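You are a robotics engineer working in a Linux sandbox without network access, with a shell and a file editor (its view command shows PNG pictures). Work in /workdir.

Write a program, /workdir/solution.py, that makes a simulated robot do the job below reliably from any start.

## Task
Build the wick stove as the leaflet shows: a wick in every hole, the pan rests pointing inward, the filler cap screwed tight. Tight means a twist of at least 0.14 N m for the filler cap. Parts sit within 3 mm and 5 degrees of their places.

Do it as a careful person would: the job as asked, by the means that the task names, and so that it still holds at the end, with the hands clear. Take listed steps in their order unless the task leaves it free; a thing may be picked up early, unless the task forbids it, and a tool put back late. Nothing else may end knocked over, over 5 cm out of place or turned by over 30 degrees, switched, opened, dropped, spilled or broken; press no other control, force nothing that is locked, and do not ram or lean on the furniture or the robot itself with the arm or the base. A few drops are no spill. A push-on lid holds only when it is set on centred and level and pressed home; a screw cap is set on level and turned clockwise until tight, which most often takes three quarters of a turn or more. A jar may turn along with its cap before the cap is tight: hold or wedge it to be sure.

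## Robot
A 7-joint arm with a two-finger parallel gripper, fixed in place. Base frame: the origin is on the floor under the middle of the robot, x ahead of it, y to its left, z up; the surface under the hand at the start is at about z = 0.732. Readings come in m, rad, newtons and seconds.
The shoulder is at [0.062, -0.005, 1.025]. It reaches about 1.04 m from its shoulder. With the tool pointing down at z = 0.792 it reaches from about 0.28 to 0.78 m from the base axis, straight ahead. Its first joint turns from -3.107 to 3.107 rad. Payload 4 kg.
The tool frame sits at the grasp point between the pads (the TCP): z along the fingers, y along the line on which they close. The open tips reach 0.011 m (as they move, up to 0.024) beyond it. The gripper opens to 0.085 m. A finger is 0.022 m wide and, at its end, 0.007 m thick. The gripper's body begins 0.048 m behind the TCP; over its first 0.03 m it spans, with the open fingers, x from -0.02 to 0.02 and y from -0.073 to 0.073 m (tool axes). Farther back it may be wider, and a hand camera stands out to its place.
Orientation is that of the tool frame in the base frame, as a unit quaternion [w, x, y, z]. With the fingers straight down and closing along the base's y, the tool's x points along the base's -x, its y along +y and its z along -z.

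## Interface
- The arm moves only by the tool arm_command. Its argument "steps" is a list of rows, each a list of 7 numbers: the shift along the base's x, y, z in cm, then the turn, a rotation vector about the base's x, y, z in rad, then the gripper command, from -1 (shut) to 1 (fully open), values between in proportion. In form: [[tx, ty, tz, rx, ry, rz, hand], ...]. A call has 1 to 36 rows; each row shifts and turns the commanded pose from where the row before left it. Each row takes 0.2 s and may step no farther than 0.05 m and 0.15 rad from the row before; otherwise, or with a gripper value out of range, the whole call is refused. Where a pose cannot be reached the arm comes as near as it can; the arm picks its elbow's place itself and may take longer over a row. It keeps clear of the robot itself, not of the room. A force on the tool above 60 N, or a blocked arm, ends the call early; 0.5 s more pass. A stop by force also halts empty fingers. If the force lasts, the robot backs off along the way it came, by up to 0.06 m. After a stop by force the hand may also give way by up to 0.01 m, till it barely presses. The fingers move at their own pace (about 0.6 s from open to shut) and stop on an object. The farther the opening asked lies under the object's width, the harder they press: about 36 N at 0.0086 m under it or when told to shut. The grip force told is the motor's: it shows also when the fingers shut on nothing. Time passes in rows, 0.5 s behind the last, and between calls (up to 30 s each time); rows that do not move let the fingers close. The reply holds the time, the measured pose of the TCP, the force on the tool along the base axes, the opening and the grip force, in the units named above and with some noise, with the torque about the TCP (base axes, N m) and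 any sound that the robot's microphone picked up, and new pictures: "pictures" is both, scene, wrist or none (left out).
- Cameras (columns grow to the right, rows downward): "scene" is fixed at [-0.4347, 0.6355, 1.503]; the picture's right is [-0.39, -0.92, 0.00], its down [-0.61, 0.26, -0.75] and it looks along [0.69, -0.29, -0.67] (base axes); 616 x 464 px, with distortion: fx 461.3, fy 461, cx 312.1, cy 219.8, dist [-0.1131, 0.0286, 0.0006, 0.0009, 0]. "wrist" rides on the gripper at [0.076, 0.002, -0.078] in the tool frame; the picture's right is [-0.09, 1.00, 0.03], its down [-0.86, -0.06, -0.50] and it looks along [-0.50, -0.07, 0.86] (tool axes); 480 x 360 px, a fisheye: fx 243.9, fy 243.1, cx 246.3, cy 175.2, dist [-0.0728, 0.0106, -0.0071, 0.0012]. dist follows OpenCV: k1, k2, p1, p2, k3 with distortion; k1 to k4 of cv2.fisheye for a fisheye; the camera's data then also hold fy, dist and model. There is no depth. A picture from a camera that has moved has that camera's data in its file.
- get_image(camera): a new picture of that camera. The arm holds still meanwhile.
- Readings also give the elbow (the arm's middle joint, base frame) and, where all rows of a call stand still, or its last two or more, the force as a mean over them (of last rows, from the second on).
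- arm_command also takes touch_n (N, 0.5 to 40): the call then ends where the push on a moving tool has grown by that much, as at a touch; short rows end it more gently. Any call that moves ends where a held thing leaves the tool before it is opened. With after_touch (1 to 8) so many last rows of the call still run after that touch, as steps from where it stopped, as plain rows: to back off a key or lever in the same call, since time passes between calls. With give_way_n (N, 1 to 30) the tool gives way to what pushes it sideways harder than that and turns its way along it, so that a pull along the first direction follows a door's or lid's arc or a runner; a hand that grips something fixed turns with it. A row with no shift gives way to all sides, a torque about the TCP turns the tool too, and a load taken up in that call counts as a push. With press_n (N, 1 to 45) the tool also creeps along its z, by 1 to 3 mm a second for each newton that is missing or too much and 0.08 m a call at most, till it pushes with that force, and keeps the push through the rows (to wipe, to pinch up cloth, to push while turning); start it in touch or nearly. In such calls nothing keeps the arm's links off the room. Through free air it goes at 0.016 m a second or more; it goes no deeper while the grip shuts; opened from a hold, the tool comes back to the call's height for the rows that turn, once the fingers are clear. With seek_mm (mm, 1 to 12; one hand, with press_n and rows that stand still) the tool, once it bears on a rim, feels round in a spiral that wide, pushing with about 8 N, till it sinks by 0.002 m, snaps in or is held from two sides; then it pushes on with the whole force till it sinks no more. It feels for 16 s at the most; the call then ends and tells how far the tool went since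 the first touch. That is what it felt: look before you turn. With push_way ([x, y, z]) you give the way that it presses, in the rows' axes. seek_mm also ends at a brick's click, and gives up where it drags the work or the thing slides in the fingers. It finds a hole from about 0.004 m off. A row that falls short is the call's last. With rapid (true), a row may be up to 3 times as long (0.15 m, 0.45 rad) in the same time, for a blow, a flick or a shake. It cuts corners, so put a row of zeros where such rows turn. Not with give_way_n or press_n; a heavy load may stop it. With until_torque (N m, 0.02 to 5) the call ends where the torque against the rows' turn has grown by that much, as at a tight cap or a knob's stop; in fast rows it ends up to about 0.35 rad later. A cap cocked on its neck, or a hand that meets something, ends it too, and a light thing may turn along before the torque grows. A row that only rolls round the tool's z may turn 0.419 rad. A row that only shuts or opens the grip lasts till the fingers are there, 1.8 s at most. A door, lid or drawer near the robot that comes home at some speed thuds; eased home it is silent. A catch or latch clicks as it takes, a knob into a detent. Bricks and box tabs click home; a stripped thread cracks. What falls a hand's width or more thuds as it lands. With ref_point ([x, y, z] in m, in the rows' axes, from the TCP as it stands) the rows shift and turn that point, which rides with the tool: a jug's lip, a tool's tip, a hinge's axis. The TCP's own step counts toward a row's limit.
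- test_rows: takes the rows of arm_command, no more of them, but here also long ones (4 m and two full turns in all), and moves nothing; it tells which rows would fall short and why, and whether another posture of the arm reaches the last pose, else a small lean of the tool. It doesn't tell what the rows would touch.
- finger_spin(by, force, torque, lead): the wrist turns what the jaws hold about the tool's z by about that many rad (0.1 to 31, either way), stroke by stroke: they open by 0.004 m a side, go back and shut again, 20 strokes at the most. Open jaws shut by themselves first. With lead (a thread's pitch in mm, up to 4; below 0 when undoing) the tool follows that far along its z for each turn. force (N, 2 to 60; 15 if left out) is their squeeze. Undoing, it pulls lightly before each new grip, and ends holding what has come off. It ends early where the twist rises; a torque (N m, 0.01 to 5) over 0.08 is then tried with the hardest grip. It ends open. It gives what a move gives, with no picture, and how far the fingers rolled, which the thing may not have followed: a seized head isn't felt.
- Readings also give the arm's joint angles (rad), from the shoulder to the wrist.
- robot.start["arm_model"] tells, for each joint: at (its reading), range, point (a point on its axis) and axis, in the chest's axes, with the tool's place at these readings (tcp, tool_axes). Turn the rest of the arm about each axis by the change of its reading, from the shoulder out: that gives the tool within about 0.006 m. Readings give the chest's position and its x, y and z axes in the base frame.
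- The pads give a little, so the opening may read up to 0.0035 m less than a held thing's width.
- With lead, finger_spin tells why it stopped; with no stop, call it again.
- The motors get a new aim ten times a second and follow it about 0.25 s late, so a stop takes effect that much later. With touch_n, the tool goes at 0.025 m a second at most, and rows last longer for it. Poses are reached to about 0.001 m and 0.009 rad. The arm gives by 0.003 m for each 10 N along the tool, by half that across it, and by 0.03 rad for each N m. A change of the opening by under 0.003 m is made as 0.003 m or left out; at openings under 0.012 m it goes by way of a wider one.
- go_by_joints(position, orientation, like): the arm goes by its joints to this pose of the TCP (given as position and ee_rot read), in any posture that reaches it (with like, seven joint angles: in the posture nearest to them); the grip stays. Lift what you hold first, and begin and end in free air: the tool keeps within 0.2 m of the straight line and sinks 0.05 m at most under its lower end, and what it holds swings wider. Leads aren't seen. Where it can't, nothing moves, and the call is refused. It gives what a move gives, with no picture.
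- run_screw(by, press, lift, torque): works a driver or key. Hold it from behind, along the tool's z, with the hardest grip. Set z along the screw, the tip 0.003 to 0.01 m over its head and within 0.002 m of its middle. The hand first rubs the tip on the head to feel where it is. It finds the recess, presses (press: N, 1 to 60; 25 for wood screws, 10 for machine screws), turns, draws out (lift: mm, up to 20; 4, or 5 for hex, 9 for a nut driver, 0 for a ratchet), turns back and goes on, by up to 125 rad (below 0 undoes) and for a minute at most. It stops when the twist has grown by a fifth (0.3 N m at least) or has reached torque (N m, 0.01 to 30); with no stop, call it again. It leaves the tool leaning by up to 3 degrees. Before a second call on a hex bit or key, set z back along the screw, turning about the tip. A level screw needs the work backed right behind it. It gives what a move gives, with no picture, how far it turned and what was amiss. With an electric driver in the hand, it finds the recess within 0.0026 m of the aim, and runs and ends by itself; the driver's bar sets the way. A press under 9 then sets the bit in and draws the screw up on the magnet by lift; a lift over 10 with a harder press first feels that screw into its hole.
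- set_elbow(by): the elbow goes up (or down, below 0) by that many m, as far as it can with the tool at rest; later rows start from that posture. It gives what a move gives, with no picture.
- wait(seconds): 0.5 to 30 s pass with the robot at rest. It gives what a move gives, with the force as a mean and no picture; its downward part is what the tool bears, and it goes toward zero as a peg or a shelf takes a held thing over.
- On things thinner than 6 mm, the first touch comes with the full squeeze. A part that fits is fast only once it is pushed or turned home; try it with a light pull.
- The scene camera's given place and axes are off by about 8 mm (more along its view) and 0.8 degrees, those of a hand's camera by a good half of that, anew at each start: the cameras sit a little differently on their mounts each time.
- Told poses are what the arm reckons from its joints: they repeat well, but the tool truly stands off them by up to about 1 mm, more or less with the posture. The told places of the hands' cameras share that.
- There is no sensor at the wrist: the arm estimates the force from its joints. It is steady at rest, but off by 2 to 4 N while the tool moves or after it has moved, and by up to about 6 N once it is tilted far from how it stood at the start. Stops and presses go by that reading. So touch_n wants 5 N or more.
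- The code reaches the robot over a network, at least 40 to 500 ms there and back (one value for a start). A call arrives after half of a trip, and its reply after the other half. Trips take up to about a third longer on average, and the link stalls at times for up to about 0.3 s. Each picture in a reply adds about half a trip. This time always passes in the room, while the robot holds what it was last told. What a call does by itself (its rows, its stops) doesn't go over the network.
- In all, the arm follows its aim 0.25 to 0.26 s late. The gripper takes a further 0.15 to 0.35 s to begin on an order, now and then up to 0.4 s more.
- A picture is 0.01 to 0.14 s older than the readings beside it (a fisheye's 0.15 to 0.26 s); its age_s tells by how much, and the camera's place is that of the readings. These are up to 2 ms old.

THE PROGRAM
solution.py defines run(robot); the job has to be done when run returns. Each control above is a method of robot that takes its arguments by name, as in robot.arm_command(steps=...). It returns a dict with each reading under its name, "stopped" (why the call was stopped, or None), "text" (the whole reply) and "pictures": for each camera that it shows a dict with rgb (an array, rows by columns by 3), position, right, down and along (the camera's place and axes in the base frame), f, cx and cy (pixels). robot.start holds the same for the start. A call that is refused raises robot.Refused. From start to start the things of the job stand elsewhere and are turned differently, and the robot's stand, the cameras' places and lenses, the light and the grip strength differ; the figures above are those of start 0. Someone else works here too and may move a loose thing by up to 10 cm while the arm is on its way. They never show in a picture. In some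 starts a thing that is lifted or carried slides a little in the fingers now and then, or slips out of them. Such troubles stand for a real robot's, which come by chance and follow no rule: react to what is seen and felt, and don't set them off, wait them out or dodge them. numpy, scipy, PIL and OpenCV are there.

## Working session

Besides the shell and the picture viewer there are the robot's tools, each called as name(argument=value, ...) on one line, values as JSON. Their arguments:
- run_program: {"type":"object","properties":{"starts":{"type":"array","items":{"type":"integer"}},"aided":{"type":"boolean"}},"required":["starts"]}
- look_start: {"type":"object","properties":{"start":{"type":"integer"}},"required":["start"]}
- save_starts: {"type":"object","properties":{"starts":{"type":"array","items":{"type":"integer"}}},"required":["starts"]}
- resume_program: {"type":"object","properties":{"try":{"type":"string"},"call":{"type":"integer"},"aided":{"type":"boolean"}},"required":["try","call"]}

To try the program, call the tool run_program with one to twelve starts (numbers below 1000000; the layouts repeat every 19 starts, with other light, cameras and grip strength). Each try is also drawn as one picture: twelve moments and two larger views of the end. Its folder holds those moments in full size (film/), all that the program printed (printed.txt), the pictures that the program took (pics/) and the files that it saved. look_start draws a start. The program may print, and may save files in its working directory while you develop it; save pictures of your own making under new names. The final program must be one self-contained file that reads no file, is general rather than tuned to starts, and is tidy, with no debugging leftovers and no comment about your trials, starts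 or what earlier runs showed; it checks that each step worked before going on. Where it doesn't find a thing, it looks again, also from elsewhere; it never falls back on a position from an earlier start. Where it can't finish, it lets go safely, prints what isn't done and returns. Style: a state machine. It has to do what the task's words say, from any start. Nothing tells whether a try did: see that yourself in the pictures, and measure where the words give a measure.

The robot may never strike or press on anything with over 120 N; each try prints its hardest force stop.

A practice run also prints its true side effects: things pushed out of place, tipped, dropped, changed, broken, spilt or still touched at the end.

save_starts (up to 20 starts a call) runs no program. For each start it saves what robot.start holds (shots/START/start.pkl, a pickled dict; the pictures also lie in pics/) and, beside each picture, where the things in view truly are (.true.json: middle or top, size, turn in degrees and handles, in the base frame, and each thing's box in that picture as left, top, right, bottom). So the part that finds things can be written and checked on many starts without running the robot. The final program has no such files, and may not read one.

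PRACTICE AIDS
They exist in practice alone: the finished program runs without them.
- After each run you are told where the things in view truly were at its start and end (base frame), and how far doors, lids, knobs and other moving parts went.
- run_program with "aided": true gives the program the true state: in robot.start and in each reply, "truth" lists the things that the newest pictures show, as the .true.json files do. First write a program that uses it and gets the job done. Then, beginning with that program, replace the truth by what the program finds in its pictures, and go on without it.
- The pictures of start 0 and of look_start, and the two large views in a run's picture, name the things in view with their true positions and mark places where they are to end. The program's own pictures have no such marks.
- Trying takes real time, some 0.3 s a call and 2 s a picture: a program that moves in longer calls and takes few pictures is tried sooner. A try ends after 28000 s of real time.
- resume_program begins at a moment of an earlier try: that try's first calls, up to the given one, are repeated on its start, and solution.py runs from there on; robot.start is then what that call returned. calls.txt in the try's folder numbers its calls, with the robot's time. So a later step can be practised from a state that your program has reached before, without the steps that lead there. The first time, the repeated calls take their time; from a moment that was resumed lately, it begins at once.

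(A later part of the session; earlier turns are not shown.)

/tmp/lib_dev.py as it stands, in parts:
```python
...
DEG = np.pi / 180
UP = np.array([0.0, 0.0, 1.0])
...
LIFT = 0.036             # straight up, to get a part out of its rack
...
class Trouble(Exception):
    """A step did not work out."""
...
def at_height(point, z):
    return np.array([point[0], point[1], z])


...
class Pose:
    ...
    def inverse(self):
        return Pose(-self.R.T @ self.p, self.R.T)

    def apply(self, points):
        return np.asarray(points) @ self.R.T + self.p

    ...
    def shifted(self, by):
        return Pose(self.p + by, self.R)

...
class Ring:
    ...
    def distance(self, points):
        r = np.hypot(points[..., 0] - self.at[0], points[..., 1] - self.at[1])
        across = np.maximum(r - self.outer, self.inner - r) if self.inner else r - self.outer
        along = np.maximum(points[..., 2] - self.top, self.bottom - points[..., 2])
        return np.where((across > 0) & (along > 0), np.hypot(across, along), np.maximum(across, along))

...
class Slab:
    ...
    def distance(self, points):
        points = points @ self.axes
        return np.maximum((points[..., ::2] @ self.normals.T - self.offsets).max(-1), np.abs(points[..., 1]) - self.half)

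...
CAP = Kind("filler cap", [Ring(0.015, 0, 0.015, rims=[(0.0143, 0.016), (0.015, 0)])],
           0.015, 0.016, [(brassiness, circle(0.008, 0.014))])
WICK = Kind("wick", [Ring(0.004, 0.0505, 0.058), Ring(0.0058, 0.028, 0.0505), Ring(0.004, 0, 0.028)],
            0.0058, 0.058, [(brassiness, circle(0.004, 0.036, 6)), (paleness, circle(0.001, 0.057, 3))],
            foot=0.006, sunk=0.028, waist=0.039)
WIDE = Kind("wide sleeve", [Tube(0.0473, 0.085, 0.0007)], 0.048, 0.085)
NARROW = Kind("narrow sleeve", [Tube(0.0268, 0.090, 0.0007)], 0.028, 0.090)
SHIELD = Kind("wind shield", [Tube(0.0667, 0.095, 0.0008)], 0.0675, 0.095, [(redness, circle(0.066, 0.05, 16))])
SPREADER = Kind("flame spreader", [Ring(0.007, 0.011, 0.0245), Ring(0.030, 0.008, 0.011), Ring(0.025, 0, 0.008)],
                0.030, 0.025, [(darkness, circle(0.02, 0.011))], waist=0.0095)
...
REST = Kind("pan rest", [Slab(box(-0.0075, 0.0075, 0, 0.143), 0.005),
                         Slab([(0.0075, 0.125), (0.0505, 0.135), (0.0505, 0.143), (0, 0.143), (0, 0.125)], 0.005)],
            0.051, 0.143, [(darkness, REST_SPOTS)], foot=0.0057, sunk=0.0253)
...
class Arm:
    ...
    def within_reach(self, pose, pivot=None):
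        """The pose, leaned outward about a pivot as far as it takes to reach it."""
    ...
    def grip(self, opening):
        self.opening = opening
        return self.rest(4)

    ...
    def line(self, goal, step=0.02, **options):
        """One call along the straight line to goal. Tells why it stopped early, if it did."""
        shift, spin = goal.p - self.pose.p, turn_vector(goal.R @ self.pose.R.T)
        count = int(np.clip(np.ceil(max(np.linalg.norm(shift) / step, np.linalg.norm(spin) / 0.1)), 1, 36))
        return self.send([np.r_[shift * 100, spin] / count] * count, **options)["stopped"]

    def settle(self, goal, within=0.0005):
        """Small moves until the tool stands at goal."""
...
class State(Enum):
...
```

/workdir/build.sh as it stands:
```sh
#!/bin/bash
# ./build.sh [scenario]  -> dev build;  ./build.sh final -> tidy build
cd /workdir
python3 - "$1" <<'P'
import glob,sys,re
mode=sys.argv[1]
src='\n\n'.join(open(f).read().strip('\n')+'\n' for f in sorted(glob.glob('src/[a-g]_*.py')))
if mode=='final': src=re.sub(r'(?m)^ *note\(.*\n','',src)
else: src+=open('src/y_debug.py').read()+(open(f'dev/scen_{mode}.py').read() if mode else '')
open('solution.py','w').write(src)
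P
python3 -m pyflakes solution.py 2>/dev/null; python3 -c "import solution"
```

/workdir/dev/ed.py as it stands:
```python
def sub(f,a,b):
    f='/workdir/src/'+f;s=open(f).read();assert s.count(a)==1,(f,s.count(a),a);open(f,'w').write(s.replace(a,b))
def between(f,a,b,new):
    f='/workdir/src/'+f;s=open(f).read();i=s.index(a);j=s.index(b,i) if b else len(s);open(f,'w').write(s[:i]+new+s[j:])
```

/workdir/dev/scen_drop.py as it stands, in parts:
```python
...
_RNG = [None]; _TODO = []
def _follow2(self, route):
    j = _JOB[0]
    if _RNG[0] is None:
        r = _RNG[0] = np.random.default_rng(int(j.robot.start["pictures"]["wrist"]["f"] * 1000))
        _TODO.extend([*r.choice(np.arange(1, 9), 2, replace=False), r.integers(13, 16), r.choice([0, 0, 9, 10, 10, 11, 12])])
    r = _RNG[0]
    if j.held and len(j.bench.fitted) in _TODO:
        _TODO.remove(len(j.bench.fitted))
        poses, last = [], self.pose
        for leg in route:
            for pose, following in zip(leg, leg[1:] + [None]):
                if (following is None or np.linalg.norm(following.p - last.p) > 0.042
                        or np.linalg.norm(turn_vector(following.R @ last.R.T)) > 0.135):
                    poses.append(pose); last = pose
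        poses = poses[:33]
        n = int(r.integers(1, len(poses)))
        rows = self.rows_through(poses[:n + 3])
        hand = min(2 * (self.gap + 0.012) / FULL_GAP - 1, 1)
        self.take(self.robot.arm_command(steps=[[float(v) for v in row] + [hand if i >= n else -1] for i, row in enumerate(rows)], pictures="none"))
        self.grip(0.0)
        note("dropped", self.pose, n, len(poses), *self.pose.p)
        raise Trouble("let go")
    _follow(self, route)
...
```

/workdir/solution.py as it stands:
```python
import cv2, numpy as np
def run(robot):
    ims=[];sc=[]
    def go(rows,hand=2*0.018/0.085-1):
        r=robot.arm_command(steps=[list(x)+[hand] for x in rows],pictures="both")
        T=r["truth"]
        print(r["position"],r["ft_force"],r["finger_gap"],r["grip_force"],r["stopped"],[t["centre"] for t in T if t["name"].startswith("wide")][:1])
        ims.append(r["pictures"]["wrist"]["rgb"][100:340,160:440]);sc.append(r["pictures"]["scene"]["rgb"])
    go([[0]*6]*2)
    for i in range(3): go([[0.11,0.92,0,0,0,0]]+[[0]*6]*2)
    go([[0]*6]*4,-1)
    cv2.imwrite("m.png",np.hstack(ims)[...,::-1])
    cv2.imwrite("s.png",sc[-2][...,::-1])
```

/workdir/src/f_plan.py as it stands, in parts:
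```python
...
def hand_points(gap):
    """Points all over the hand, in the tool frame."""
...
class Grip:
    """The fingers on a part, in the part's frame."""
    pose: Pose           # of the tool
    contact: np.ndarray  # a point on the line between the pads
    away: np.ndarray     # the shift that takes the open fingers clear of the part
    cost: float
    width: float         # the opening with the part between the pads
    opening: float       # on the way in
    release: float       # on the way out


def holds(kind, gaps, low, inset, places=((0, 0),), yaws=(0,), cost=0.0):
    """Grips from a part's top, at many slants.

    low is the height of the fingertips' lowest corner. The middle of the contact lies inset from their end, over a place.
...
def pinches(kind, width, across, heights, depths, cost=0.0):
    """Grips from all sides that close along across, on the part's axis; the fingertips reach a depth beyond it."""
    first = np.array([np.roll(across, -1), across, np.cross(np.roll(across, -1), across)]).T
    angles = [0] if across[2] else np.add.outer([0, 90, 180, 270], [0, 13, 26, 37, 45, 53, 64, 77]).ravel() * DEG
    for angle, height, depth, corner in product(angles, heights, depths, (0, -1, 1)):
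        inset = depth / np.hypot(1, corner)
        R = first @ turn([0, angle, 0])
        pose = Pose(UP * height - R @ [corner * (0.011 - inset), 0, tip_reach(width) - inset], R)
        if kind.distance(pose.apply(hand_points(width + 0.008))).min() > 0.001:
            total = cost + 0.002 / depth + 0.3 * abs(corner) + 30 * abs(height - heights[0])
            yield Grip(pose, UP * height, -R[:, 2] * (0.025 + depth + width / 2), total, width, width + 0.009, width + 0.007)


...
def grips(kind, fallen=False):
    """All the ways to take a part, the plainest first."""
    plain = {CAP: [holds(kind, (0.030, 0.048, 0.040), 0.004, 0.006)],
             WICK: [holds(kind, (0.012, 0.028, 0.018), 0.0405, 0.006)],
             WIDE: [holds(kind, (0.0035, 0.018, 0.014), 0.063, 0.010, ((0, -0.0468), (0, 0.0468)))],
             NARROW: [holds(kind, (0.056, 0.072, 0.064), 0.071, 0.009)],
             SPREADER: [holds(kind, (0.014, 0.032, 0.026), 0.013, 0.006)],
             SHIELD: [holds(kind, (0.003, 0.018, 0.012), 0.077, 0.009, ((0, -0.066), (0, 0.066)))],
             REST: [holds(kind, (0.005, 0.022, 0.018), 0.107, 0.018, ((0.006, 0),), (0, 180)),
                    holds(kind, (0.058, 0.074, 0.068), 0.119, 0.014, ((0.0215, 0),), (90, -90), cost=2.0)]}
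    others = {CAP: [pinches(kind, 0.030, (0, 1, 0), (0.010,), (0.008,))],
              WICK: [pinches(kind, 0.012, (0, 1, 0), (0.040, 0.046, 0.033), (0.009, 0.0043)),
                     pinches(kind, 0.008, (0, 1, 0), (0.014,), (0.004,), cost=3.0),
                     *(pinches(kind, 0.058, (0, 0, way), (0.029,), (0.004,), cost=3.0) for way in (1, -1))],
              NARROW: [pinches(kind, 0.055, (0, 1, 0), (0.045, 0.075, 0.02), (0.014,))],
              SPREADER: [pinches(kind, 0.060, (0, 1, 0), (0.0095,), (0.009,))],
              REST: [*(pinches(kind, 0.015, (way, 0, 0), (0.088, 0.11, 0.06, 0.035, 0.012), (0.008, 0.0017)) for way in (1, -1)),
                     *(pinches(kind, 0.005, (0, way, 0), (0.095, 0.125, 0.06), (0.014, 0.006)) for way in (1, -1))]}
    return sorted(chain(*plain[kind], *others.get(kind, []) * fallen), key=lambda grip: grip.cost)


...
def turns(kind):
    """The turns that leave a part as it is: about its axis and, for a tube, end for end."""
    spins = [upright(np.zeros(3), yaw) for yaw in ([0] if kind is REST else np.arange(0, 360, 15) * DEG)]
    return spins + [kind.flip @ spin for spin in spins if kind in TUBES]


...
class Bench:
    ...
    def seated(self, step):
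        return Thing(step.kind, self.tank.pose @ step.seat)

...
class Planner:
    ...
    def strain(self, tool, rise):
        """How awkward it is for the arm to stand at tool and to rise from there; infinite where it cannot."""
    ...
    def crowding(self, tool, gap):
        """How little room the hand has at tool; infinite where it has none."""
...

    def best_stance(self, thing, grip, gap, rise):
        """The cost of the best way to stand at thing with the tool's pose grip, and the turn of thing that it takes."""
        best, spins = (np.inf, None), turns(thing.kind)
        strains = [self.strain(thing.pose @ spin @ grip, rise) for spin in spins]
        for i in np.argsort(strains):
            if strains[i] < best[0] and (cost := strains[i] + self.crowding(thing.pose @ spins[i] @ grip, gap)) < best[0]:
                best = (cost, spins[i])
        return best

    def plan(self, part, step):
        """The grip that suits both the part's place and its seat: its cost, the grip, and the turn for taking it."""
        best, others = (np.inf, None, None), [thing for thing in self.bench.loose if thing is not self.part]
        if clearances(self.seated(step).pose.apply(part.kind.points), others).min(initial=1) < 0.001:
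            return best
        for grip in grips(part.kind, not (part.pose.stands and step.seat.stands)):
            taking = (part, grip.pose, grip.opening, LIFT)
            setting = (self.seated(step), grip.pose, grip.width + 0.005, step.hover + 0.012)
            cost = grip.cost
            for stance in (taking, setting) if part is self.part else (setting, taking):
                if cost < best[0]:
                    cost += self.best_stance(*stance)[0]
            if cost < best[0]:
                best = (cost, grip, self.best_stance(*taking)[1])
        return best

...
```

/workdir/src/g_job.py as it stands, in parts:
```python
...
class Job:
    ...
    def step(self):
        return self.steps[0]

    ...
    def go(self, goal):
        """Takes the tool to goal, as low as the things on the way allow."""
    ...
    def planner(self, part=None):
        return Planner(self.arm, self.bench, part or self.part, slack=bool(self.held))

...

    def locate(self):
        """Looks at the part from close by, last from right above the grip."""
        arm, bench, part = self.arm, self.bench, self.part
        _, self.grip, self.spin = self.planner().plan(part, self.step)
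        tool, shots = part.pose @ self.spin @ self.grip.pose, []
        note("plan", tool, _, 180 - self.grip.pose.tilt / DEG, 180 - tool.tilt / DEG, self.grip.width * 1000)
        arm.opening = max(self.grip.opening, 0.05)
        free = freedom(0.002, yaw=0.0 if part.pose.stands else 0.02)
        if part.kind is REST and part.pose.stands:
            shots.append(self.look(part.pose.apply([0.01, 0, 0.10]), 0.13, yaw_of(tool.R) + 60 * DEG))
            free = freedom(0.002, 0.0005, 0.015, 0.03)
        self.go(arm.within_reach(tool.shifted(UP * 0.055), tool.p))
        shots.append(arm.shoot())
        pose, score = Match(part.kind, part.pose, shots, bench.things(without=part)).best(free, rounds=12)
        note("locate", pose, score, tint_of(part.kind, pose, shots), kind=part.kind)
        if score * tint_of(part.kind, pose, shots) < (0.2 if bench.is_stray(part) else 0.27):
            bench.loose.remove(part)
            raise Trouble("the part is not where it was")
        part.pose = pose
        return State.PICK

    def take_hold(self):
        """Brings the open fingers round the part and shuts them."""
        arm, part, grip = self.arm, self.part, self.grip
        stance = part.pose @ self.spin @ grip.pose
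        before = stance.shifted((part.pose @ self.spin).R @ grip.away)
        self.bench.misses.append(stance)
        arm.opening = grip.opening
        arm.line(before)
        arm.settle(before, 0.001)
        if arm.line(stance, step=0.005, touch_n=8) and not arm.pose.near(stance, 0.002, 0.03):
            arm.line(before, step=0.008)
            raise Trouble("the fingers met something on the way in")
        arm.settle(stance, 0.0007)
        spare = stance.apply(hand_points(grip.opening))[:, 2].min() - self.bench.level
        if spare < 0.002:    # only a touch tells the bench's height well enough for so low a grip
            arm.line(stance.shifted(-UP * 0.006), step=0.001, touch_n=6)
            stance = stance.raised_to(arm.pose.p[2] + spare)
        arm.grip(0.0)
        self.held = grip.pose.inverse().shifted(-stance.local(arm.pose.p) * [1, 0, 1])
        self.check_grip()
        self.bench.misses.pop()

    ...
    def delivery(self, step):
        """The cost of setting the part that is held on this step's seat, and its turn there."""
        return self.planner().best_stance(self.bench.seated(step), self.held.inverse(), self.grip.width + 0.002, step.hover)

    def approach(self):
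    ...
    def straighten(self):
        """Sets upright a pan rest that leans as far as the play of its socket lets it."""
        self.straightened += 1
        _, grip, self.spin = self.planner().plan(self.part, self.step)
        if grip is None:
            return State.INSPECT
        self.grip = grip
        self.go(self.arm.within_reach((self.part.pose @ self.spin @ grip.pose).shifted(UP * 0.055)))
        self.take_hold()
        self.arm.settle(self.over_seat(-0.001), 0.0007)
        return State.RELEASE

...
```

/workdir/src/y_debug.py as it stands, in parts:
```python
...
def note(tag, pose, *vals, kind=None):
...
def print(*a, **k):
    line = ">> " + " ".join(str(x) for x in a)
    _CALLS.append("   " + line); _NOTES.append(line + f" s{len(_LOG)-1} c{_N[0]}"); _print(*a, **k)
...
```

```bash
cd /workdir/dev && cat > e70.py <<'E'
from ed import *
between('f_plan.py','    def best_stance(self, thing, grip, gap, rise):','    def plan(self, part, step):','''    def best_stance(self, thing, grip, gap, rise):
        """The cost of the best way to stand at thing with this grip, and the turn of thing that it takes."""
        best, spins = (np.inf, None), turns(thing.kind)
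        strains = [self.strain(thing.pose @ spin @ grip.pose, rise) for spin in spins]
        for i in np.argsort(strains):
            stance, before = thing.pose @ spins[i] @ grip.pose, thing.pose @ spins[i] @ grip.before
            if strains[i] < best[0] and (cost := strains[i] + self.crowding(stance, gap)) < best[0]:
                if thing.pose.stands or self.strain(before, 0) + self.crowding(before, gap) < np.inf:
                    best = (cost, spins[i])
        return best

''')
sub('f_plan.py','taking = (part, grip.pose, grip.opening, LIFT)','taking = (part, grip, grip.opening, LIFT)')
sub('f_plan.py','setting = (self.seated(step), grip.pose, grip.width','setting = (self.seated(step), grip, grip.width')
sub('f_plan.py','''    release: float       # on the way out
''','''    release: float       # on the way out

    @property
    def before(self):
        return self.pose.shifted(self.away)
''')
sub('f_plan.py','''        if kind.distance(pose.apply(hand_points(width + 0.008))).min() > 0.001:
            total = cost + 0.002 / depth + 0.3 * abs(corner) + 30 * abs(height - heights[0])
            yield Grip(pose, UP * height, -R[:, 2] * (0.025 + depth + width / 2), total, width, width + 0.009, width + 0.007)
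''','''        total = cost + 0.002 / depth + 0.3 * abs(corner) + 30 * abs(height - heights[0])
        yield Grip(pose, UP * height, -R[:, 2] * (0.025 + depth + width / 2), total, width, width + 0.009, width + 0.007)
''')
sub('f_plan.py','''    return sorted(chain(*plain[kind], *others.get(kind, []) * fallen), key=lambda grip: grip.cost)
''','''    ways = sorted(chain(*plain[kind], *others.get(kind, []) * fallen), key=lambda grip: grip.cost)
    return [grip for grip in ways if kind.distance(grip.pose.apply(hand_points(grip.opening - 0.001))).min() > 0.001]
''')
sub('g_job.py','''        return self.planner().best_stance(self.bench.seated(step), self.held.inverse(), self.grip.width + 0.002, step.hover)
''','''        grip = replace(self.grip, pose=self.held.inverse())
        return self.planner().best_stance(self.bench.seated(step), grip, grip.width + 0.002, step.hover)
''')
sub('g_job.py','''    def locate(self):
        """Looks at the part from close by, last from right above the grip."""
''','''    def stand_by(self):
        """Goes to a little above the place from which the fingers come round the part."""
        pose = self.part.pose @ self.spin
        stance, away = pose @ self.grip.pose, pose.R @ self.grip.away
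        self.go(self.arm.within_reach(stance.shifted(at_height(1.3 * away, max(0.055, away[2]))), stance.p))

    def locate(self):
        """Looks at the part from close by, last from right above the grip."""
''')
sub('g_job.py','''        self.go(arm.within_reach(tool.shifted(UP * 0.055), tool.p))
''','''        self.stand_by()
''')
sub('g_job.py','''        self.go(self.arm.within_reach((self.part.pose @ self.spin @ grip.pose).shifted(UP * 0.055)))
''','''        self.stand_by()
''')
sub('g_job.py','''        stance = part.pose @ self.spin @ grip.pose
        before = stance.shifted((part.pose @ self.spin).R @ grip.away)
''','''        stance, before = part.pose @ self.spin @ grip.pose, part.pose @ self.spin @ grip.before
''')
sub('g_job.py','''        arm.line(before)
        arm.settle(before, 0.001)
''','''        if arm.line(before, step=0.008, touch_n=12):
            raise Trouble("the fingers met something on the way down")
        arm.settle(before, 0.001)
''')
E
python3 e70.py && cat > t66.py <<'E'
from util import *
for k in (CAP,WICK,WIDE,NARROW,SPREADER,SHIELD,REST):
    G=grips(k);print(k.name,len(G),len(grips(k,True)),sorted({round(180-g.pose.tilt/DEG) for g in G}))
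for k,gaps,low,ins,pl in ((WIDE,(0.0035, 0.018, 0.014), 0.063, 0.010,((0,-0.0468),)),(SHIELD,(0.003, 0.018, 0.012), 0.077, 0.009,((0,-0.066),))):
    print([(round(180-g.pose.tilt/DEG),round(1000*k.distance(g.pose.apply(hand_points(0.017))).min(),1)) for g in holds(k,gaps,low,ins,pl)][12:])
E
OMP_NUM_THREADS=1 python3 t66.py;  (OMP_NUM_THREADS=1 python3 t13.py 0 > /tmp/t13_new0.txt 2>&1 & OMP_NUM_THREADS=1 python3 t13.py 1 > /tmp/t13_new1.txt 2>&1; wait); for i in 0 1; do diff <(sed 's/ [0-9]*$//' /tmp/t13_old$i.txt) <(sed 's/ [0-9]*$//' /tmp/t13_new$i.txt); done
```

```text
filler cap 25 121 [0, 4, 8, 12, 16, 20, 24, 28, 32, 36, 40, 44, 48]
wick 25 694 [0, 4, 8, 12, 16, 20, 24, 28, 32, 36, 40, 44, 48]
wide sleeve 42 42 [0, 4, 8, 12, 16, 20, 24, 28, 32, 36, 40]
narrow sleeve 25 171 [0, 4, 8, 12, 16, 20, 24, 28, 32, 36, 40, 44, 48]
flame spreader 25 121 [0, 4, 8, 12, 16, 20, 24, 28, 32, 36, 40, 44, 48]
wind shield 50 50 [0, 4, 8, 12, 16, 20, 24, 28, 32, 36, 40, 44, 48]
pan rest 96 2214 [0, 4, 8, 12, 16, 20, 24, 28, 32, 36, 40, 44, 48]
[(0, 5.5), (4, 5.3), (8, 5.1), (12, 4.9), (16, 4.8), (20, 4.6), (24, 4.2), (28, 3.6), (32, 3.2), (36, 2.9), (40, 1.2), (44, -0.7), (48, -0.9)]
[(0, 6.2), (4, 6.0), (8, 5.9), (12, 5.8), (16, 5.8), (20, 5.6), (24, 5.5), (28, 5.4), (32, 5.3), (36, 5.3), (40, 4.8), (44, 3.3), (48, 1.2)]
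```

```bash
cd /workdir/dev && cat > e71.py <<'E'
from ed import *
sub('f_plan.py','''              NARROW: [pinches(''','''              WIDE: [holds(kind, (0.0035, 0.018, 0.014), 0.068, 0.008, ((0, -0.0468), (0, 0.0468)), cost=0.2)],
              NARROW: [pinches(''')
E
python3 e71.py; python3 - <<'E'
s=open('scen_drop.py').read()
a=s.index('        _TODO.extend');b=s.index('    r = _RNG[0]\n')
s=s[:a]+'''        _TODO.extend(n for n in ("filler cap", "wide sleeve", "narrow sleeve", "flame spreader", "wind shield") if r.random() < 0.7)
'''+s[b:]
s=s.replace('''    if j.held and len(j.bench.fitted) in _TODO:
        _TODO.remove(len(j.bench.fitted))''','''    if j.held and j.step.name in _TODO:
        _TODO.remove(j.step.name)''')
s+='''_choose = Job.choose
def _choose2(self):
    if self.steps and self.setbacks >= 7:
        print("GAVE UP", self.step.name); note("gaveup", self.arm.pose)
        return State.FINISH
    if self.steps and self.step.kind is REST: return State.FINISH
    return _choose(self)
Job.choose = _choose2
'''
open('scen_singles.py','w').write(s)
E
cd .. && ./build.sh singles && tail -12 solution.py | head -3
```

```text
        raise Trouble("let go")
    _follow(self, route)
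Arm.follow = _follow2
```

run_program(starts=[0,1,2,3,5,7,8,9], aided=true)

```text
start 0: the program ran to its end; ended at 1073 s after 486 calls; force stops 0; side effects: none; picture: runs/029_start0/film.png
truly, at the start (base frame, m): stove tank middle [0.403, 0.424, 0.772], turned 34.0 degrees; stove wick middle [0.112, 0.547, 0.767], turned 123.0 degrees; stove wick middle [0.136, 0.515, 0.767], turned -160.0 degrees; stove wick middle [0.16, 0.483, 0.767], turned -74.0 degrees; stove wick middle [0.184, 0.451, 0.767], turned 55.0 degrees; stove wick middle [0.147, 0.574, 0.767], turned 4.0 degrees; stove wick middle [0.171, 0.541, 0.767], turned 49.0 degrees; stove wick middle [0.195, 0.509, 0.767], turned 85.0 degrees; stove wick middle [0.219, 0.477, 0.767], turned -166.0 degrees; wide flame sleeve middle [0.702, 0.289, 0.775], turned -83.0 degrees; narrow flame sleeve middle [-0.032, 0.568, 0.777], turned 83.0 degrees; wind shield middle [0.251, 0.662, 0.78], turned 131.0 degrees; flame spreader middle [0.318, 0.2, 0.745], turned -34.0 degrees; pan rest middle [0.527, 0.282, 0.809], turned -176.0 degrees; pan rest middle [0.53, 0.227, 0.809], turned -176.0 degrees; pan rest middle [0.534, 0.172, 0.809], turned -176.0 degrees
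truly, at the end (base frame, m): stove tank middle [0.403, 0.424, 0.772], turned 35.0 degrees; stove wick middle [0.368, 0.431, 0.803], turned 98.0 degrees; stove wick middle [0.41, 0.46, 0.803], turned 84.0 degrees; stove wick middle [0.374, 0.404, 0.803], turned 9.0 degrees; stove wick middle [0.383, 0.454, 0.803], turned 0.0 degrees; wide flame sleeve middle [0.404, 0.424, 0.835], turned -93.0 degrees; narrow flame sleeve middle [0.404, 0.425, 0.847], turned 27.0 degrees; wind shield middle [0.403, 0.425, 0.832], turned 107.0 degrees; flame spreader middle [0.404, 0.424, 0.897], turned -15.0 degrees; pan rest middle [0.527, 0.282, 0.809], turned -176.0 degrees; pan rest middle [0.53, 0.227, 0.809], turned -176.0 degrees; pan rest middle [0.534, 0.172, 0.809], turned -176.0 degrees; slotted block middle [0.507, 0.226, 0.748], turned -86.0 degrees; leaflet middle [0.615, 0.642, 0.865], turned -39.0 degrees; wick block middle [0.166, 0.512, 0.749], turned -53.0 degrees
Not done: pan rest 1, pan rest 2, pan rest 3

start 1: the program ran to its end; ended at 1514 s after 748 calls; force stops 0; side effects: none; picture: runs/029_start1/film.png
truly, at the start (base frame, m): stove tank middle [0.477, 0.443, 0.777], turned 36.0 degrees; stove wick middle [0.062, 0.591, 0.772], turned -31.0 degrees; stove wick middle [0.098, 0.572, 0.772], turned -29.0 degrees; stove wick middle [0.133, 0.554, 0.772], turned -128.0 degrees; stove wick middle [0.168, 0.535, 0.772], turned -44.0 degrees; stove wick middle [0.083, 0.63, 0.772], turned -53.0 degrees; stove wick middle [0.118, 0.611, 0.772], turned -60.0 degrees; stove wick middle [0.154, 0.593, 0.772], turned 60.0 degrees; stove wick middle [0.189, 0.574, 0.772], turned -7.0 degrees; wide flame sleeve middle [0.701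, 0.371, 0.779], turned -163.0 degrees; narrow flame sleeve middle [0.185, 0.718, 0.782], turned -151.0 degrees; wind shield middle [0.365, 0.708, 0.784], turned 70.0 degrees; flame spreader middle [0.235, 0.386, 0.749], turned -122.0 degrees; pan rest middle [0.582, 0.267, 0.814], turned -178.0 degrees; pan rest middle [0.583, 0.212, 0.814], turned -178.0 degrees; pan rest middle [0.585, 0.157, 0.814], turned -178.0 degrees
truly, at the end (base frame, m): stove tank middle [0.477, 0.444, 0.777], turned 36.0 degrees; stove wick middle [0.456, 0.473, 0.808], turned -102.0 degrees; stove wick middle [0.507, 0.465, 0.808], turned -51.0 degrees; stove wick middle [0.449, 0.422, 0.808], turned -115.0 degrees; stove wick middle [0.442, 0.45, 0.808], turned -24.0 degrees; stove wick middle [0.483, 0.479, 0.808], turned -155.0 degrees; wide flame sleeve middle [0.478, 0.443, 0.839], turned -174.0 degrees; narrow flame sleeve middle [0.478, 0.444, 0.852], turned -171.0 degrees; wind shield middle [0.478, 0.445, 0.836], turned 49.0 degrees; flame spreader middle [0.478, 0.444, 0.901], turned -18.0 degrees; pan rest middle [0.582, 0.267, 0.814], turned -178.0 degrees; pan rest middle [0.583, 0.212, 0.814], turned -178.0 degrees; pan rest middle [0.585, 0.157, 0.814], turned -178.0 degrees; filler cap middle [0.533, 0.367, 0.799], turned 52.0 degrees; slotted block middle [0.56, 0.212, 0.753], turned -88.0 degrees; leaflet middle [0.648, 0.733, 0.869], turned -44.0 degrees
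Not done: pan rest 1, pan rest 2, pan rest 3

start 2: the program ran to its end; ended at 1555 s after 803 calls; force stops 0; side effects: none; picture: runs/029_start2/film.png
truly, at the start (base frame, m): stove tank middle [0.507, 0.511, 0.77], turned -42.0 degrees; stove wick middle [0.135, 0.649, 0.765], turned -63.0 degrees; stove wick middle [0.165, 0.622, 0.765], turned -33.0 degrees; stove wick middle [0.194, 0.595, 0.765], turned -74.0 degrees; stove wick middle [0.224, 0.568, 0.765], turned 57.0 degrees; stove wick middle [0.165, 0.681, 0.765], turned -89.0 degrees; stove wick middle [0.194, 0.655, 0.765], turned -113.0 degrees; stove wick middle [0.224, 0.628, 0.765], turned -104.0 degrees; stove wick middle [0.254, 0.601, 0.765], turned 133.0 degrees; wide flame sleeve middle [0.313, 0.695, 0.773], turned 153.0 degrees; narrow flame sleeve middle [0.425, 0.725, 0.775], turned 64.0 degrees; wind shield middle [0.708, 0.373, 0.778], turned 34.0 degrees; flame spreader middle [0.373, 0.344, 0.743], turned 54.0 degrees; pan rest middle [0.553, 0.26, 0.807], turned -129.0 degrees; pan rest middle [0.596, 0.225, 0.807], turned -129.0 degrees; pan rest middle [0.639, 0.19, 0.807], turned -129.0 degrees
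truly, at the end (base frame, m): stove tank middle [0.457, 0.509, 0.77], turned -43.0 degrees; stove wick middle [0.455, 0.545, 0.801], turned -151.0 degrees; stove wick middle [0.432, 0.482, 0.801], turned -1.0 degrees; stove wick middle [0.42, 0.508, 0.801], turned -87.0 degrees; stove wick middle [0.43, 0.533, 0.801], turned 173.0 degrees; wide flame sleeve middle [0.457, 0.508, 0.833], turned 133.0 degrees; narrow flame sleeve middle [0.457, 0.508, 0.845], turned 51.0 degrees; wind shield middle [0.457, 0.509, 0.83], turned -36.0 degrees; flame spreader middle [0.457, 0.508, 0.895], turned 22.0 degrees; pan rest middle [0.553, 0.26, 0.807], turned -129.0 degrees; pan rest middle [0.596, 0.225, 0.807], turned -129.0 degrees; pan rest middle [0.639, 0.19, 0.807], turned -129.0 degrees; filler cap middle [0.392, 0.439, 0.792], turned 164.0 degrees; leaflet middle [0.742, 0.688, 0.863], turned -45.0 degrees; wick block middle [0.194, 0.624, 0.747], turned -42.0 degrees; slotted block middle [0.581, 0.207, 0.746], turned -39.0 degrees
Not done: pan rest 1, pan rest 2, pan rest 3

start 3: the program ran to its end; ended at 824 s after 317 calls; force stops 0; side effects: none; picture: runs/029_start3/film.png
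truly, at the start (base frame, m): stove tank middle [0.421, 0.529, 0.773], turned -62.0 degrees; stove wick middle [0.109, 0.576, 0.768], turned 78.0 degrees; stove wick middle [0.135, 0.546, 0.768], turned -3.0 degrees; stove wick middle [0.162, 0.516, 0.768], turned -109.0 degrees; stove wick middle [0.188, 0.486, 0.768], turned 76.0 degrees; stove wick middle [0.142, 0.605, 0.768], turned 118.0 degrees; stove wick middle [0.168, 0.575, 0.768], turned -88.0 degrees; stove wick middle [0.195, 0.545, 0.768], turned -51.0 degrees; stove wick middle [0.221, 0.515, 0.768], turned -149.0 degrees; wide flame sleeve middle [0.607, 0.388, 0.776], turned -89.0 degrees; narrow flame sleeve middle [0.344, 0.759, 0.778], turned -13.0 degrees; wind shield middle [0.109, 0.731, 0.781], turned -34.0 degrees; flame spreader middle [0.274, 0.668, 0.746], turned -167.0 degrees; pan rest middle [0.518, 0.298, 0.81], turned -148.0 degrees; pan rest middle [0.548, 0.251, 0.81], turned -148.0 degrees; pan rest middle [0.577, 0.204, 0.81], turned -148.0 degrees
truly, at the end (base frame, m): stove tank middle [0.421, 0.529, 0.773], turned -62.0 degrees; stove wick middle [0.109, 0.576, 0.768], turned 78.0 degrees; stove wick middle [0.135, 0.546, 0.768], turned -3.0 degrees; stove wick middle [0.162, 0.516, 0.768], turned -109.0 degrees; stove wick middle [0.188, 0.486, 0.768], turned 76.0 degrees; stove wick middle [0.142, 0.605, 0.768], turned 118.0 degrees; stove wick middle [0.168, 0.575, 0.768], turned -88.0 degrees; stove wick middle [0.195, 0.545, 0.768], turned -51.0 degrees; stove wick middle [0.221, 0.515, 0.768], turned -149.0 degrees; wide flame sleeve middle [0.607, 0.388, 0.776], turned -89.0 degrees; narrow flame sleeve middle [0.344, 0.759, 0.778], turned -13.0 degrees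; wind shield middle [0.109, 0.731, 0.781], turned -34.0 degrees; flame spreader middle [0.274, 0.668, 0.746], turned -167.0 degrees; pan rest middle [0.518, 0.298, 0.81], turned -148.0 degrees; pan rest middle [0.548, 0.251, 0.81], turned -148.0 degrees; pan rest middle [0.577, 0.204, 0.81], turned -148.0 degrees
Not done: filler cap, wick 1, wick 2, wick 3, wick 4, wick 5, wick 6, wick 7, wick 8, wide sleeve, narrow sleeve, flame spreader, wind shield, pan rest 1, pan rest 2, pan rest 3

start 5: the program ran to its end; ended at 1530 s after 926 calls; force stops 0; side effects: ws spreader on the floor; picture: runs/029_start5/film.png
truly, at the start (base frame, m): stove tank middle [0.35, 0.485, 0.769], turned -28.0 degrees; stove wick middle [0.018, 0.579, 0.764], turned -45.0 degrees; stove wick middle [0.051, 0.557, 0.764], turned -49.0 degrees; stove wick middle [0.084, 0.535, 0.764], turned -159.0 degrees; stove wick middle [0.118, 0.512, 0.764], turned 128.0 degrees; stove wick middle [0.042, 0.615, 0.764], turned -11.0 degrees; stove wick middle [0.075, 0.593, 0.764], turned -59.0 degrees; stove wick middle [0.109, 0.571, 0.764], turned 107.0 degrees; stove wick middle [0.142, 0.549, 0.764], turned 162.0 degrees; wide flame sleeve middle [0.211, 0.636, 0.771], turned 38.0 degrees; narrow flame sleeve middle [0.157, 0.815, 0.774], turned 153.0 degrees; wind shield middle [0.564, 0.391, 0.776], turned -123.0 degrees; flame spreader middle [0.273, 0.324, 0.741], turned 7.0 degrees; pan rest middle [0.427, 0.266, 0.806], turned -100.0 degrees; pan rest middle [0.481, 0.257, 0.806], turned -100.0 degrees; pan rest middle [0.536, 0.247, 0.806], turned -100.0 degrees
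truly, at the end (base frame, m): stove tank middle [0.351, 0.486, 0.769], turned -28.0 degrees; stove wick middle [0.341, 0.52, 0.8], turned -135.0 degrees; stove wick middle [0.386, 0.496, 0.8], turned -78.0 degrees; stove wick middle [0.368, 0.518, 0.8], turned 78.0 degrees; stove wick middle [0.382, 0.469, 0.8], turned 106.0 degrees; wide flame sleeve middle [0.35, 0.486, 0.831], turned 15.0 degrees; narrow flame sleeve middle [0.198, 0.394, 0.757], turned -115.0 degrees; wind shield middle [0.564, 0.391, 0.776], turned -123.0 degrees; pan rest middle [0.427, 0.266, 0.806], turned -100.0 degrees; pan rest middle [0.481, 0.257, 0.806], turned -100.0 degrees; pan rest middle [0.536, 0.247, 0.806], turned -100.0 degrees; filler cap middle [0.306, 0.402, 0.791], turned 76.0 degrees; wick block middle [0.08, 0.564, 0.746], turned -34.0 degrees
Not done: flame spreader, wind shield, pan rest 1, pan rest 2, pan rest 3

start 7: the program ran to its end; ended at 3080 s after 2258 calls; force stops 0; side effects: ws spreader on the floor; picture: runs/029_start7/film.png
truly, at the start (base frame, m): stove tank middle [0.369, 0.427, 0.764], turned -43.0 degrees; stove wick middle [0.054, 0.547, 0.759], turned -180.0 degrees; stove wick middle [0.084, 0.521, 0.759], turned -138.0 degrees; stove wick middle [0.113, 0.494, 0.759], turned 112.0 degrees; stove wick middle [0.143, 0.467, 0.759], turned 116.0 degrees; stove wick middle [0.084, 0.58, 0.759], turned 166.0 degrees; stove wick middle [0.113, 0.553, 0.759], turned -5.0 degrees; stove wick middle [0.143, 0.526, 0.759], turned -98.0 degrees; stove wick middle [0.172, 0.499, 0.759], turned -171.0 degrees; wide flame sleeve middle [0.262, 0.695, 0.767], turned 97.0 degrees; narrow flame sleeve middle [0.029, 0.662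, 0.769], turned 117.0 degrees; wind shield middle [0.444, 0.156, 0.772], turned -72.0 degrees; flame spreader middle [0.263, 0.307, 0.737], turned -162.0 degrees; pan rest middle [0.684, 0.261, 0.801], turned 107.0 degrees; pan rest middle [0.632, 0.245, 0.801], turned 107.0 degrees; pan rest middle [0.579, 0.23, 0.801], turned 107.0 degrees
truly, at the end (base frame, m): stove tank middle [0.37, 0.428, 0.764], turned -43.0 degrees; stove wick middle [0.369, 0.465, 0.795], turned 77.0 degrees; stove wick middle [0.407, 0.429, 0.795], turned 179.0 degrees; stove wick middle [0.371, 0.392, 0.795], turned 77.0 degrees; stove wick middle [0.346, 0.403, 0.795], turned 62.0 degrees; stove wick middle [0.344, 0.453, 0.795], turned -78.0 degrees; stove wick middle [0.397, 0.403, 0.795], turned 115.0 degrees; wide flame sleeve middle [0.371, 0.428, 0.827], turned 142.0 degrees; narrow flame sleeve middle [0.356, 0.617, 0.752], turned -110.0 degrees; wind shield middle [0.444, 0.156, 0.772], turned -72.0 degrees; pan rest middle [0.684, 0.261, 0.801], turned 107.0 degrees; pan rest middle [0.632, 0.245, 0.801], turned 107.0 degrees; pan rest middle [0.579, 0.23, 0.801], turned 107.0 degrees; filler cap middle [0.305, 0.359, 0.786], turned 115.0 degrees; small empty bottle middle [0.174, 0.838, 0.781], turned 176.0 degrees; wick block middle [0.113, 0.523, 0.741], turned -42.0 degrees
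Not done: flame spreader, wind shield, pan rest 1, pan rest 2, pan rest 3

start 8: the program ran to its end; ended at 1215 s after 486 calls; force stops 0; side effects: none; picture: runs/029_start8/film.png
truly, at the start (base frame, m): stove tank middle [0.482, 0.46, 0.77], turned -27.0 degrees; stove wick middle [0.131, 0.539, 0.765], turned -89.0 degrees; stove wick middle [0.169, 0.527, 0.765], turned 59.0 degrees; stove wick middle [0.207, 0.515, 0.765], turned -39.0 degrees; stove wick middle [0.245, 0.503, 0.765], turned -36.0 degrees; stove wick middle [0.145, 0.581, 0.765], turned 71.0 degrees; stove wick middle [0.183, 0.569, 0.765], turned -83.0 degrees; stove wick middle [0.221, 0.557, 0.765], turned 171.0 degrees; stove wick middle [0.259, 0.545, 0.765], turned -29.0 degrees; wide flame sleeve middle [0.353, 0.646, 0.772], turned 107.0 degrees; narrow flame sleeve middle [0.259, 0.726, 0.775], turned -157.0 degrees; wind shield middle [0.756, 0.325, 0.777], turned 31.0 degrees; flame spreader middle [0.388, 0.306, 0.742], turned 17.0 degrees; pan rest middle [0.546, 0.206, 0.807], turned -119.0 degrees; pan rest middle [0.594, 0.179, 0.807], turned -119.0 degrees; pan rest middle [0.642, 0.152, 0.807], turned -119.0 degrees
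truly, at the end (base frame, m): stove tank middle [0.482, 0.46, 0.77], turned -27.0 degrees; stove wick middle [0.131, 0.539, 0.765], turned -89.0 degrees; stove wick middle [0.169, 0.527, 0.765], turned 59.0 degrees; stove wick middle [0.207, 0.515, 0.765], turned -39.0 degrees; stove wick middle [0.245, 0.503, 0.765], turned -36.0 degrees; stove wick middle [0.145, 0.581, 0.765], turned 71.0 degrees; stove wick middle [0.183, 0.569, 0.765], turned -83.0 degrees; stove wick middle [0.221, 0.557, 0.765], turned 171.0 degrees; stove wick middle [0.259, 0.545, 0.765], turned -29.0 degrees; wide flame sleeve middle [0.353, 0.646, 0.772], turned 107.0 degrees; narrow flame sleeve middle [0.259, 0.726, 0.775], turned -157.0 degrees; wind shield middle [0.756, 0.325, 0.777], turned 31.0 degrees; flame spreader middle [0.388, 0.306, 0.742], turned 17.0 degrees; pan rest middle [0.546, 0.206, 0.807], turned -119.0 degrees; pan rest middle [0.594, 0.179, 0.807], turned -119.0 degrees; pan rest middle [0.642, 0.152, 0.807], turned -119.0 degrees
Not done: filler cap, wick 1, wick 2, wick 3, wick 4, wick 5, wick 6, wick 7, wick 8, wide sleeve, narrow sleeve, flame spreader, wind shield, pan rest 1, pan rest 2, pan rest 3

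start 9: the program ran to its end; ended at 509 s after 363 calls; force stops 0; side effects: none; picture: runs/029_start9/film.png
truly, at the start (base frame, m): stove tank middle [0.435, 0.497, 0.776], turned -31.0 degrees; stove wick middle [0.095, 0.556, 0.771], turned 61.0 degrees; stove wick middle [0.13, 0.537, 0.771], turned -169.0 degrees; stove wick middle [0.165, 0.518, 0.771], turned -34.0 degrees; stove wick middle [0.2, 0.498, 0.771], turned 103.0 degrees; stove wick middle [0.117, 0.595, 0.771], turned -151.0 degrees; stove wick middle [0.152, 0.575, 0.771], turned -10.0 degrees; stove wick middle [0.187, 0.556, 0.771], turned -47.0 degrees; stove wick middle [0.222, 0.537, 0.771], turned -147.0 degrees; wide flame sleeve middle [0.297, 0.679, 0.778], turned 59.0 degrees; narrow flame sleeve middle [0.192, 0.815, 0.781], turned 0.0 degrees; wind shield middle [0.459, 0.188, 0.783], turned 71.0 degrees; flame spreader middle [0.213, 0.4, 0.748], turned 115.0 degrees; pan rest middle [0.559, 0.254, 0.813], turned -58.0 degrees; pan rest middle [0.606, 0.283, 0.813], turned -58.0 degrees; pan rest middle [0.653, 0.312, 0.813], turned -58.0 degrees
truly, at the end (base frame, m): stove tank middle [0.435, 0.497, 0.776], turned -31.0 degrees; stove wick middle [0.095, 0.556, 0.771], turned 61.0 degrees; stove wick middle [0.13, 0.537, 0.771], turned -169.0 degrees; stove wick middle [0.165, 0.518, 0.771], turned -34.0 degrees; stove wick middle [0.2, 0.498, 0.771], turned 103.0 degrees; stove wick middle [0.117, 0.595, 0.771], turned -151.0 degrees; stove wick middle [0.152, 0.575, 0.771], turned -10.0 degrees; stove wick middle [0.187, 0.556, 0.771], turned -47.0 degrees; stove wick middle [0.222, 0.537, 0.771], turned -147.0 degrees; wide flame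 sleeve middle [0.297, 0.679, 0.778], turned 59.0 degrees; narrow flame sleeve middle [0.192, 0.815, 0.781], turned 0.0 degrees; wind shield middle [0.459, 0.188, 0.783], turned 71.0 degrees; flame spreader middle [0.213, 0.4, 0.748], turned 115.0 degrees; pan rest middle [0.559, 0.254, 0.813], turned -58.0 degrees; pan rest middle [0.606, 0.283, 0.813], turned -58.0 degrees; pan rest middle [0.653, 0.312, 0.813], turned -58.0 degrees
Not done: filler cap, wick 1, wick 2, wick 3, wick 4, wick 5, wick 6, wick 7, wick 8, wide sleeve, narrow sleeve, flame spreader, wind shield, pan rest 1, pan rest 2, pan rest 3
```

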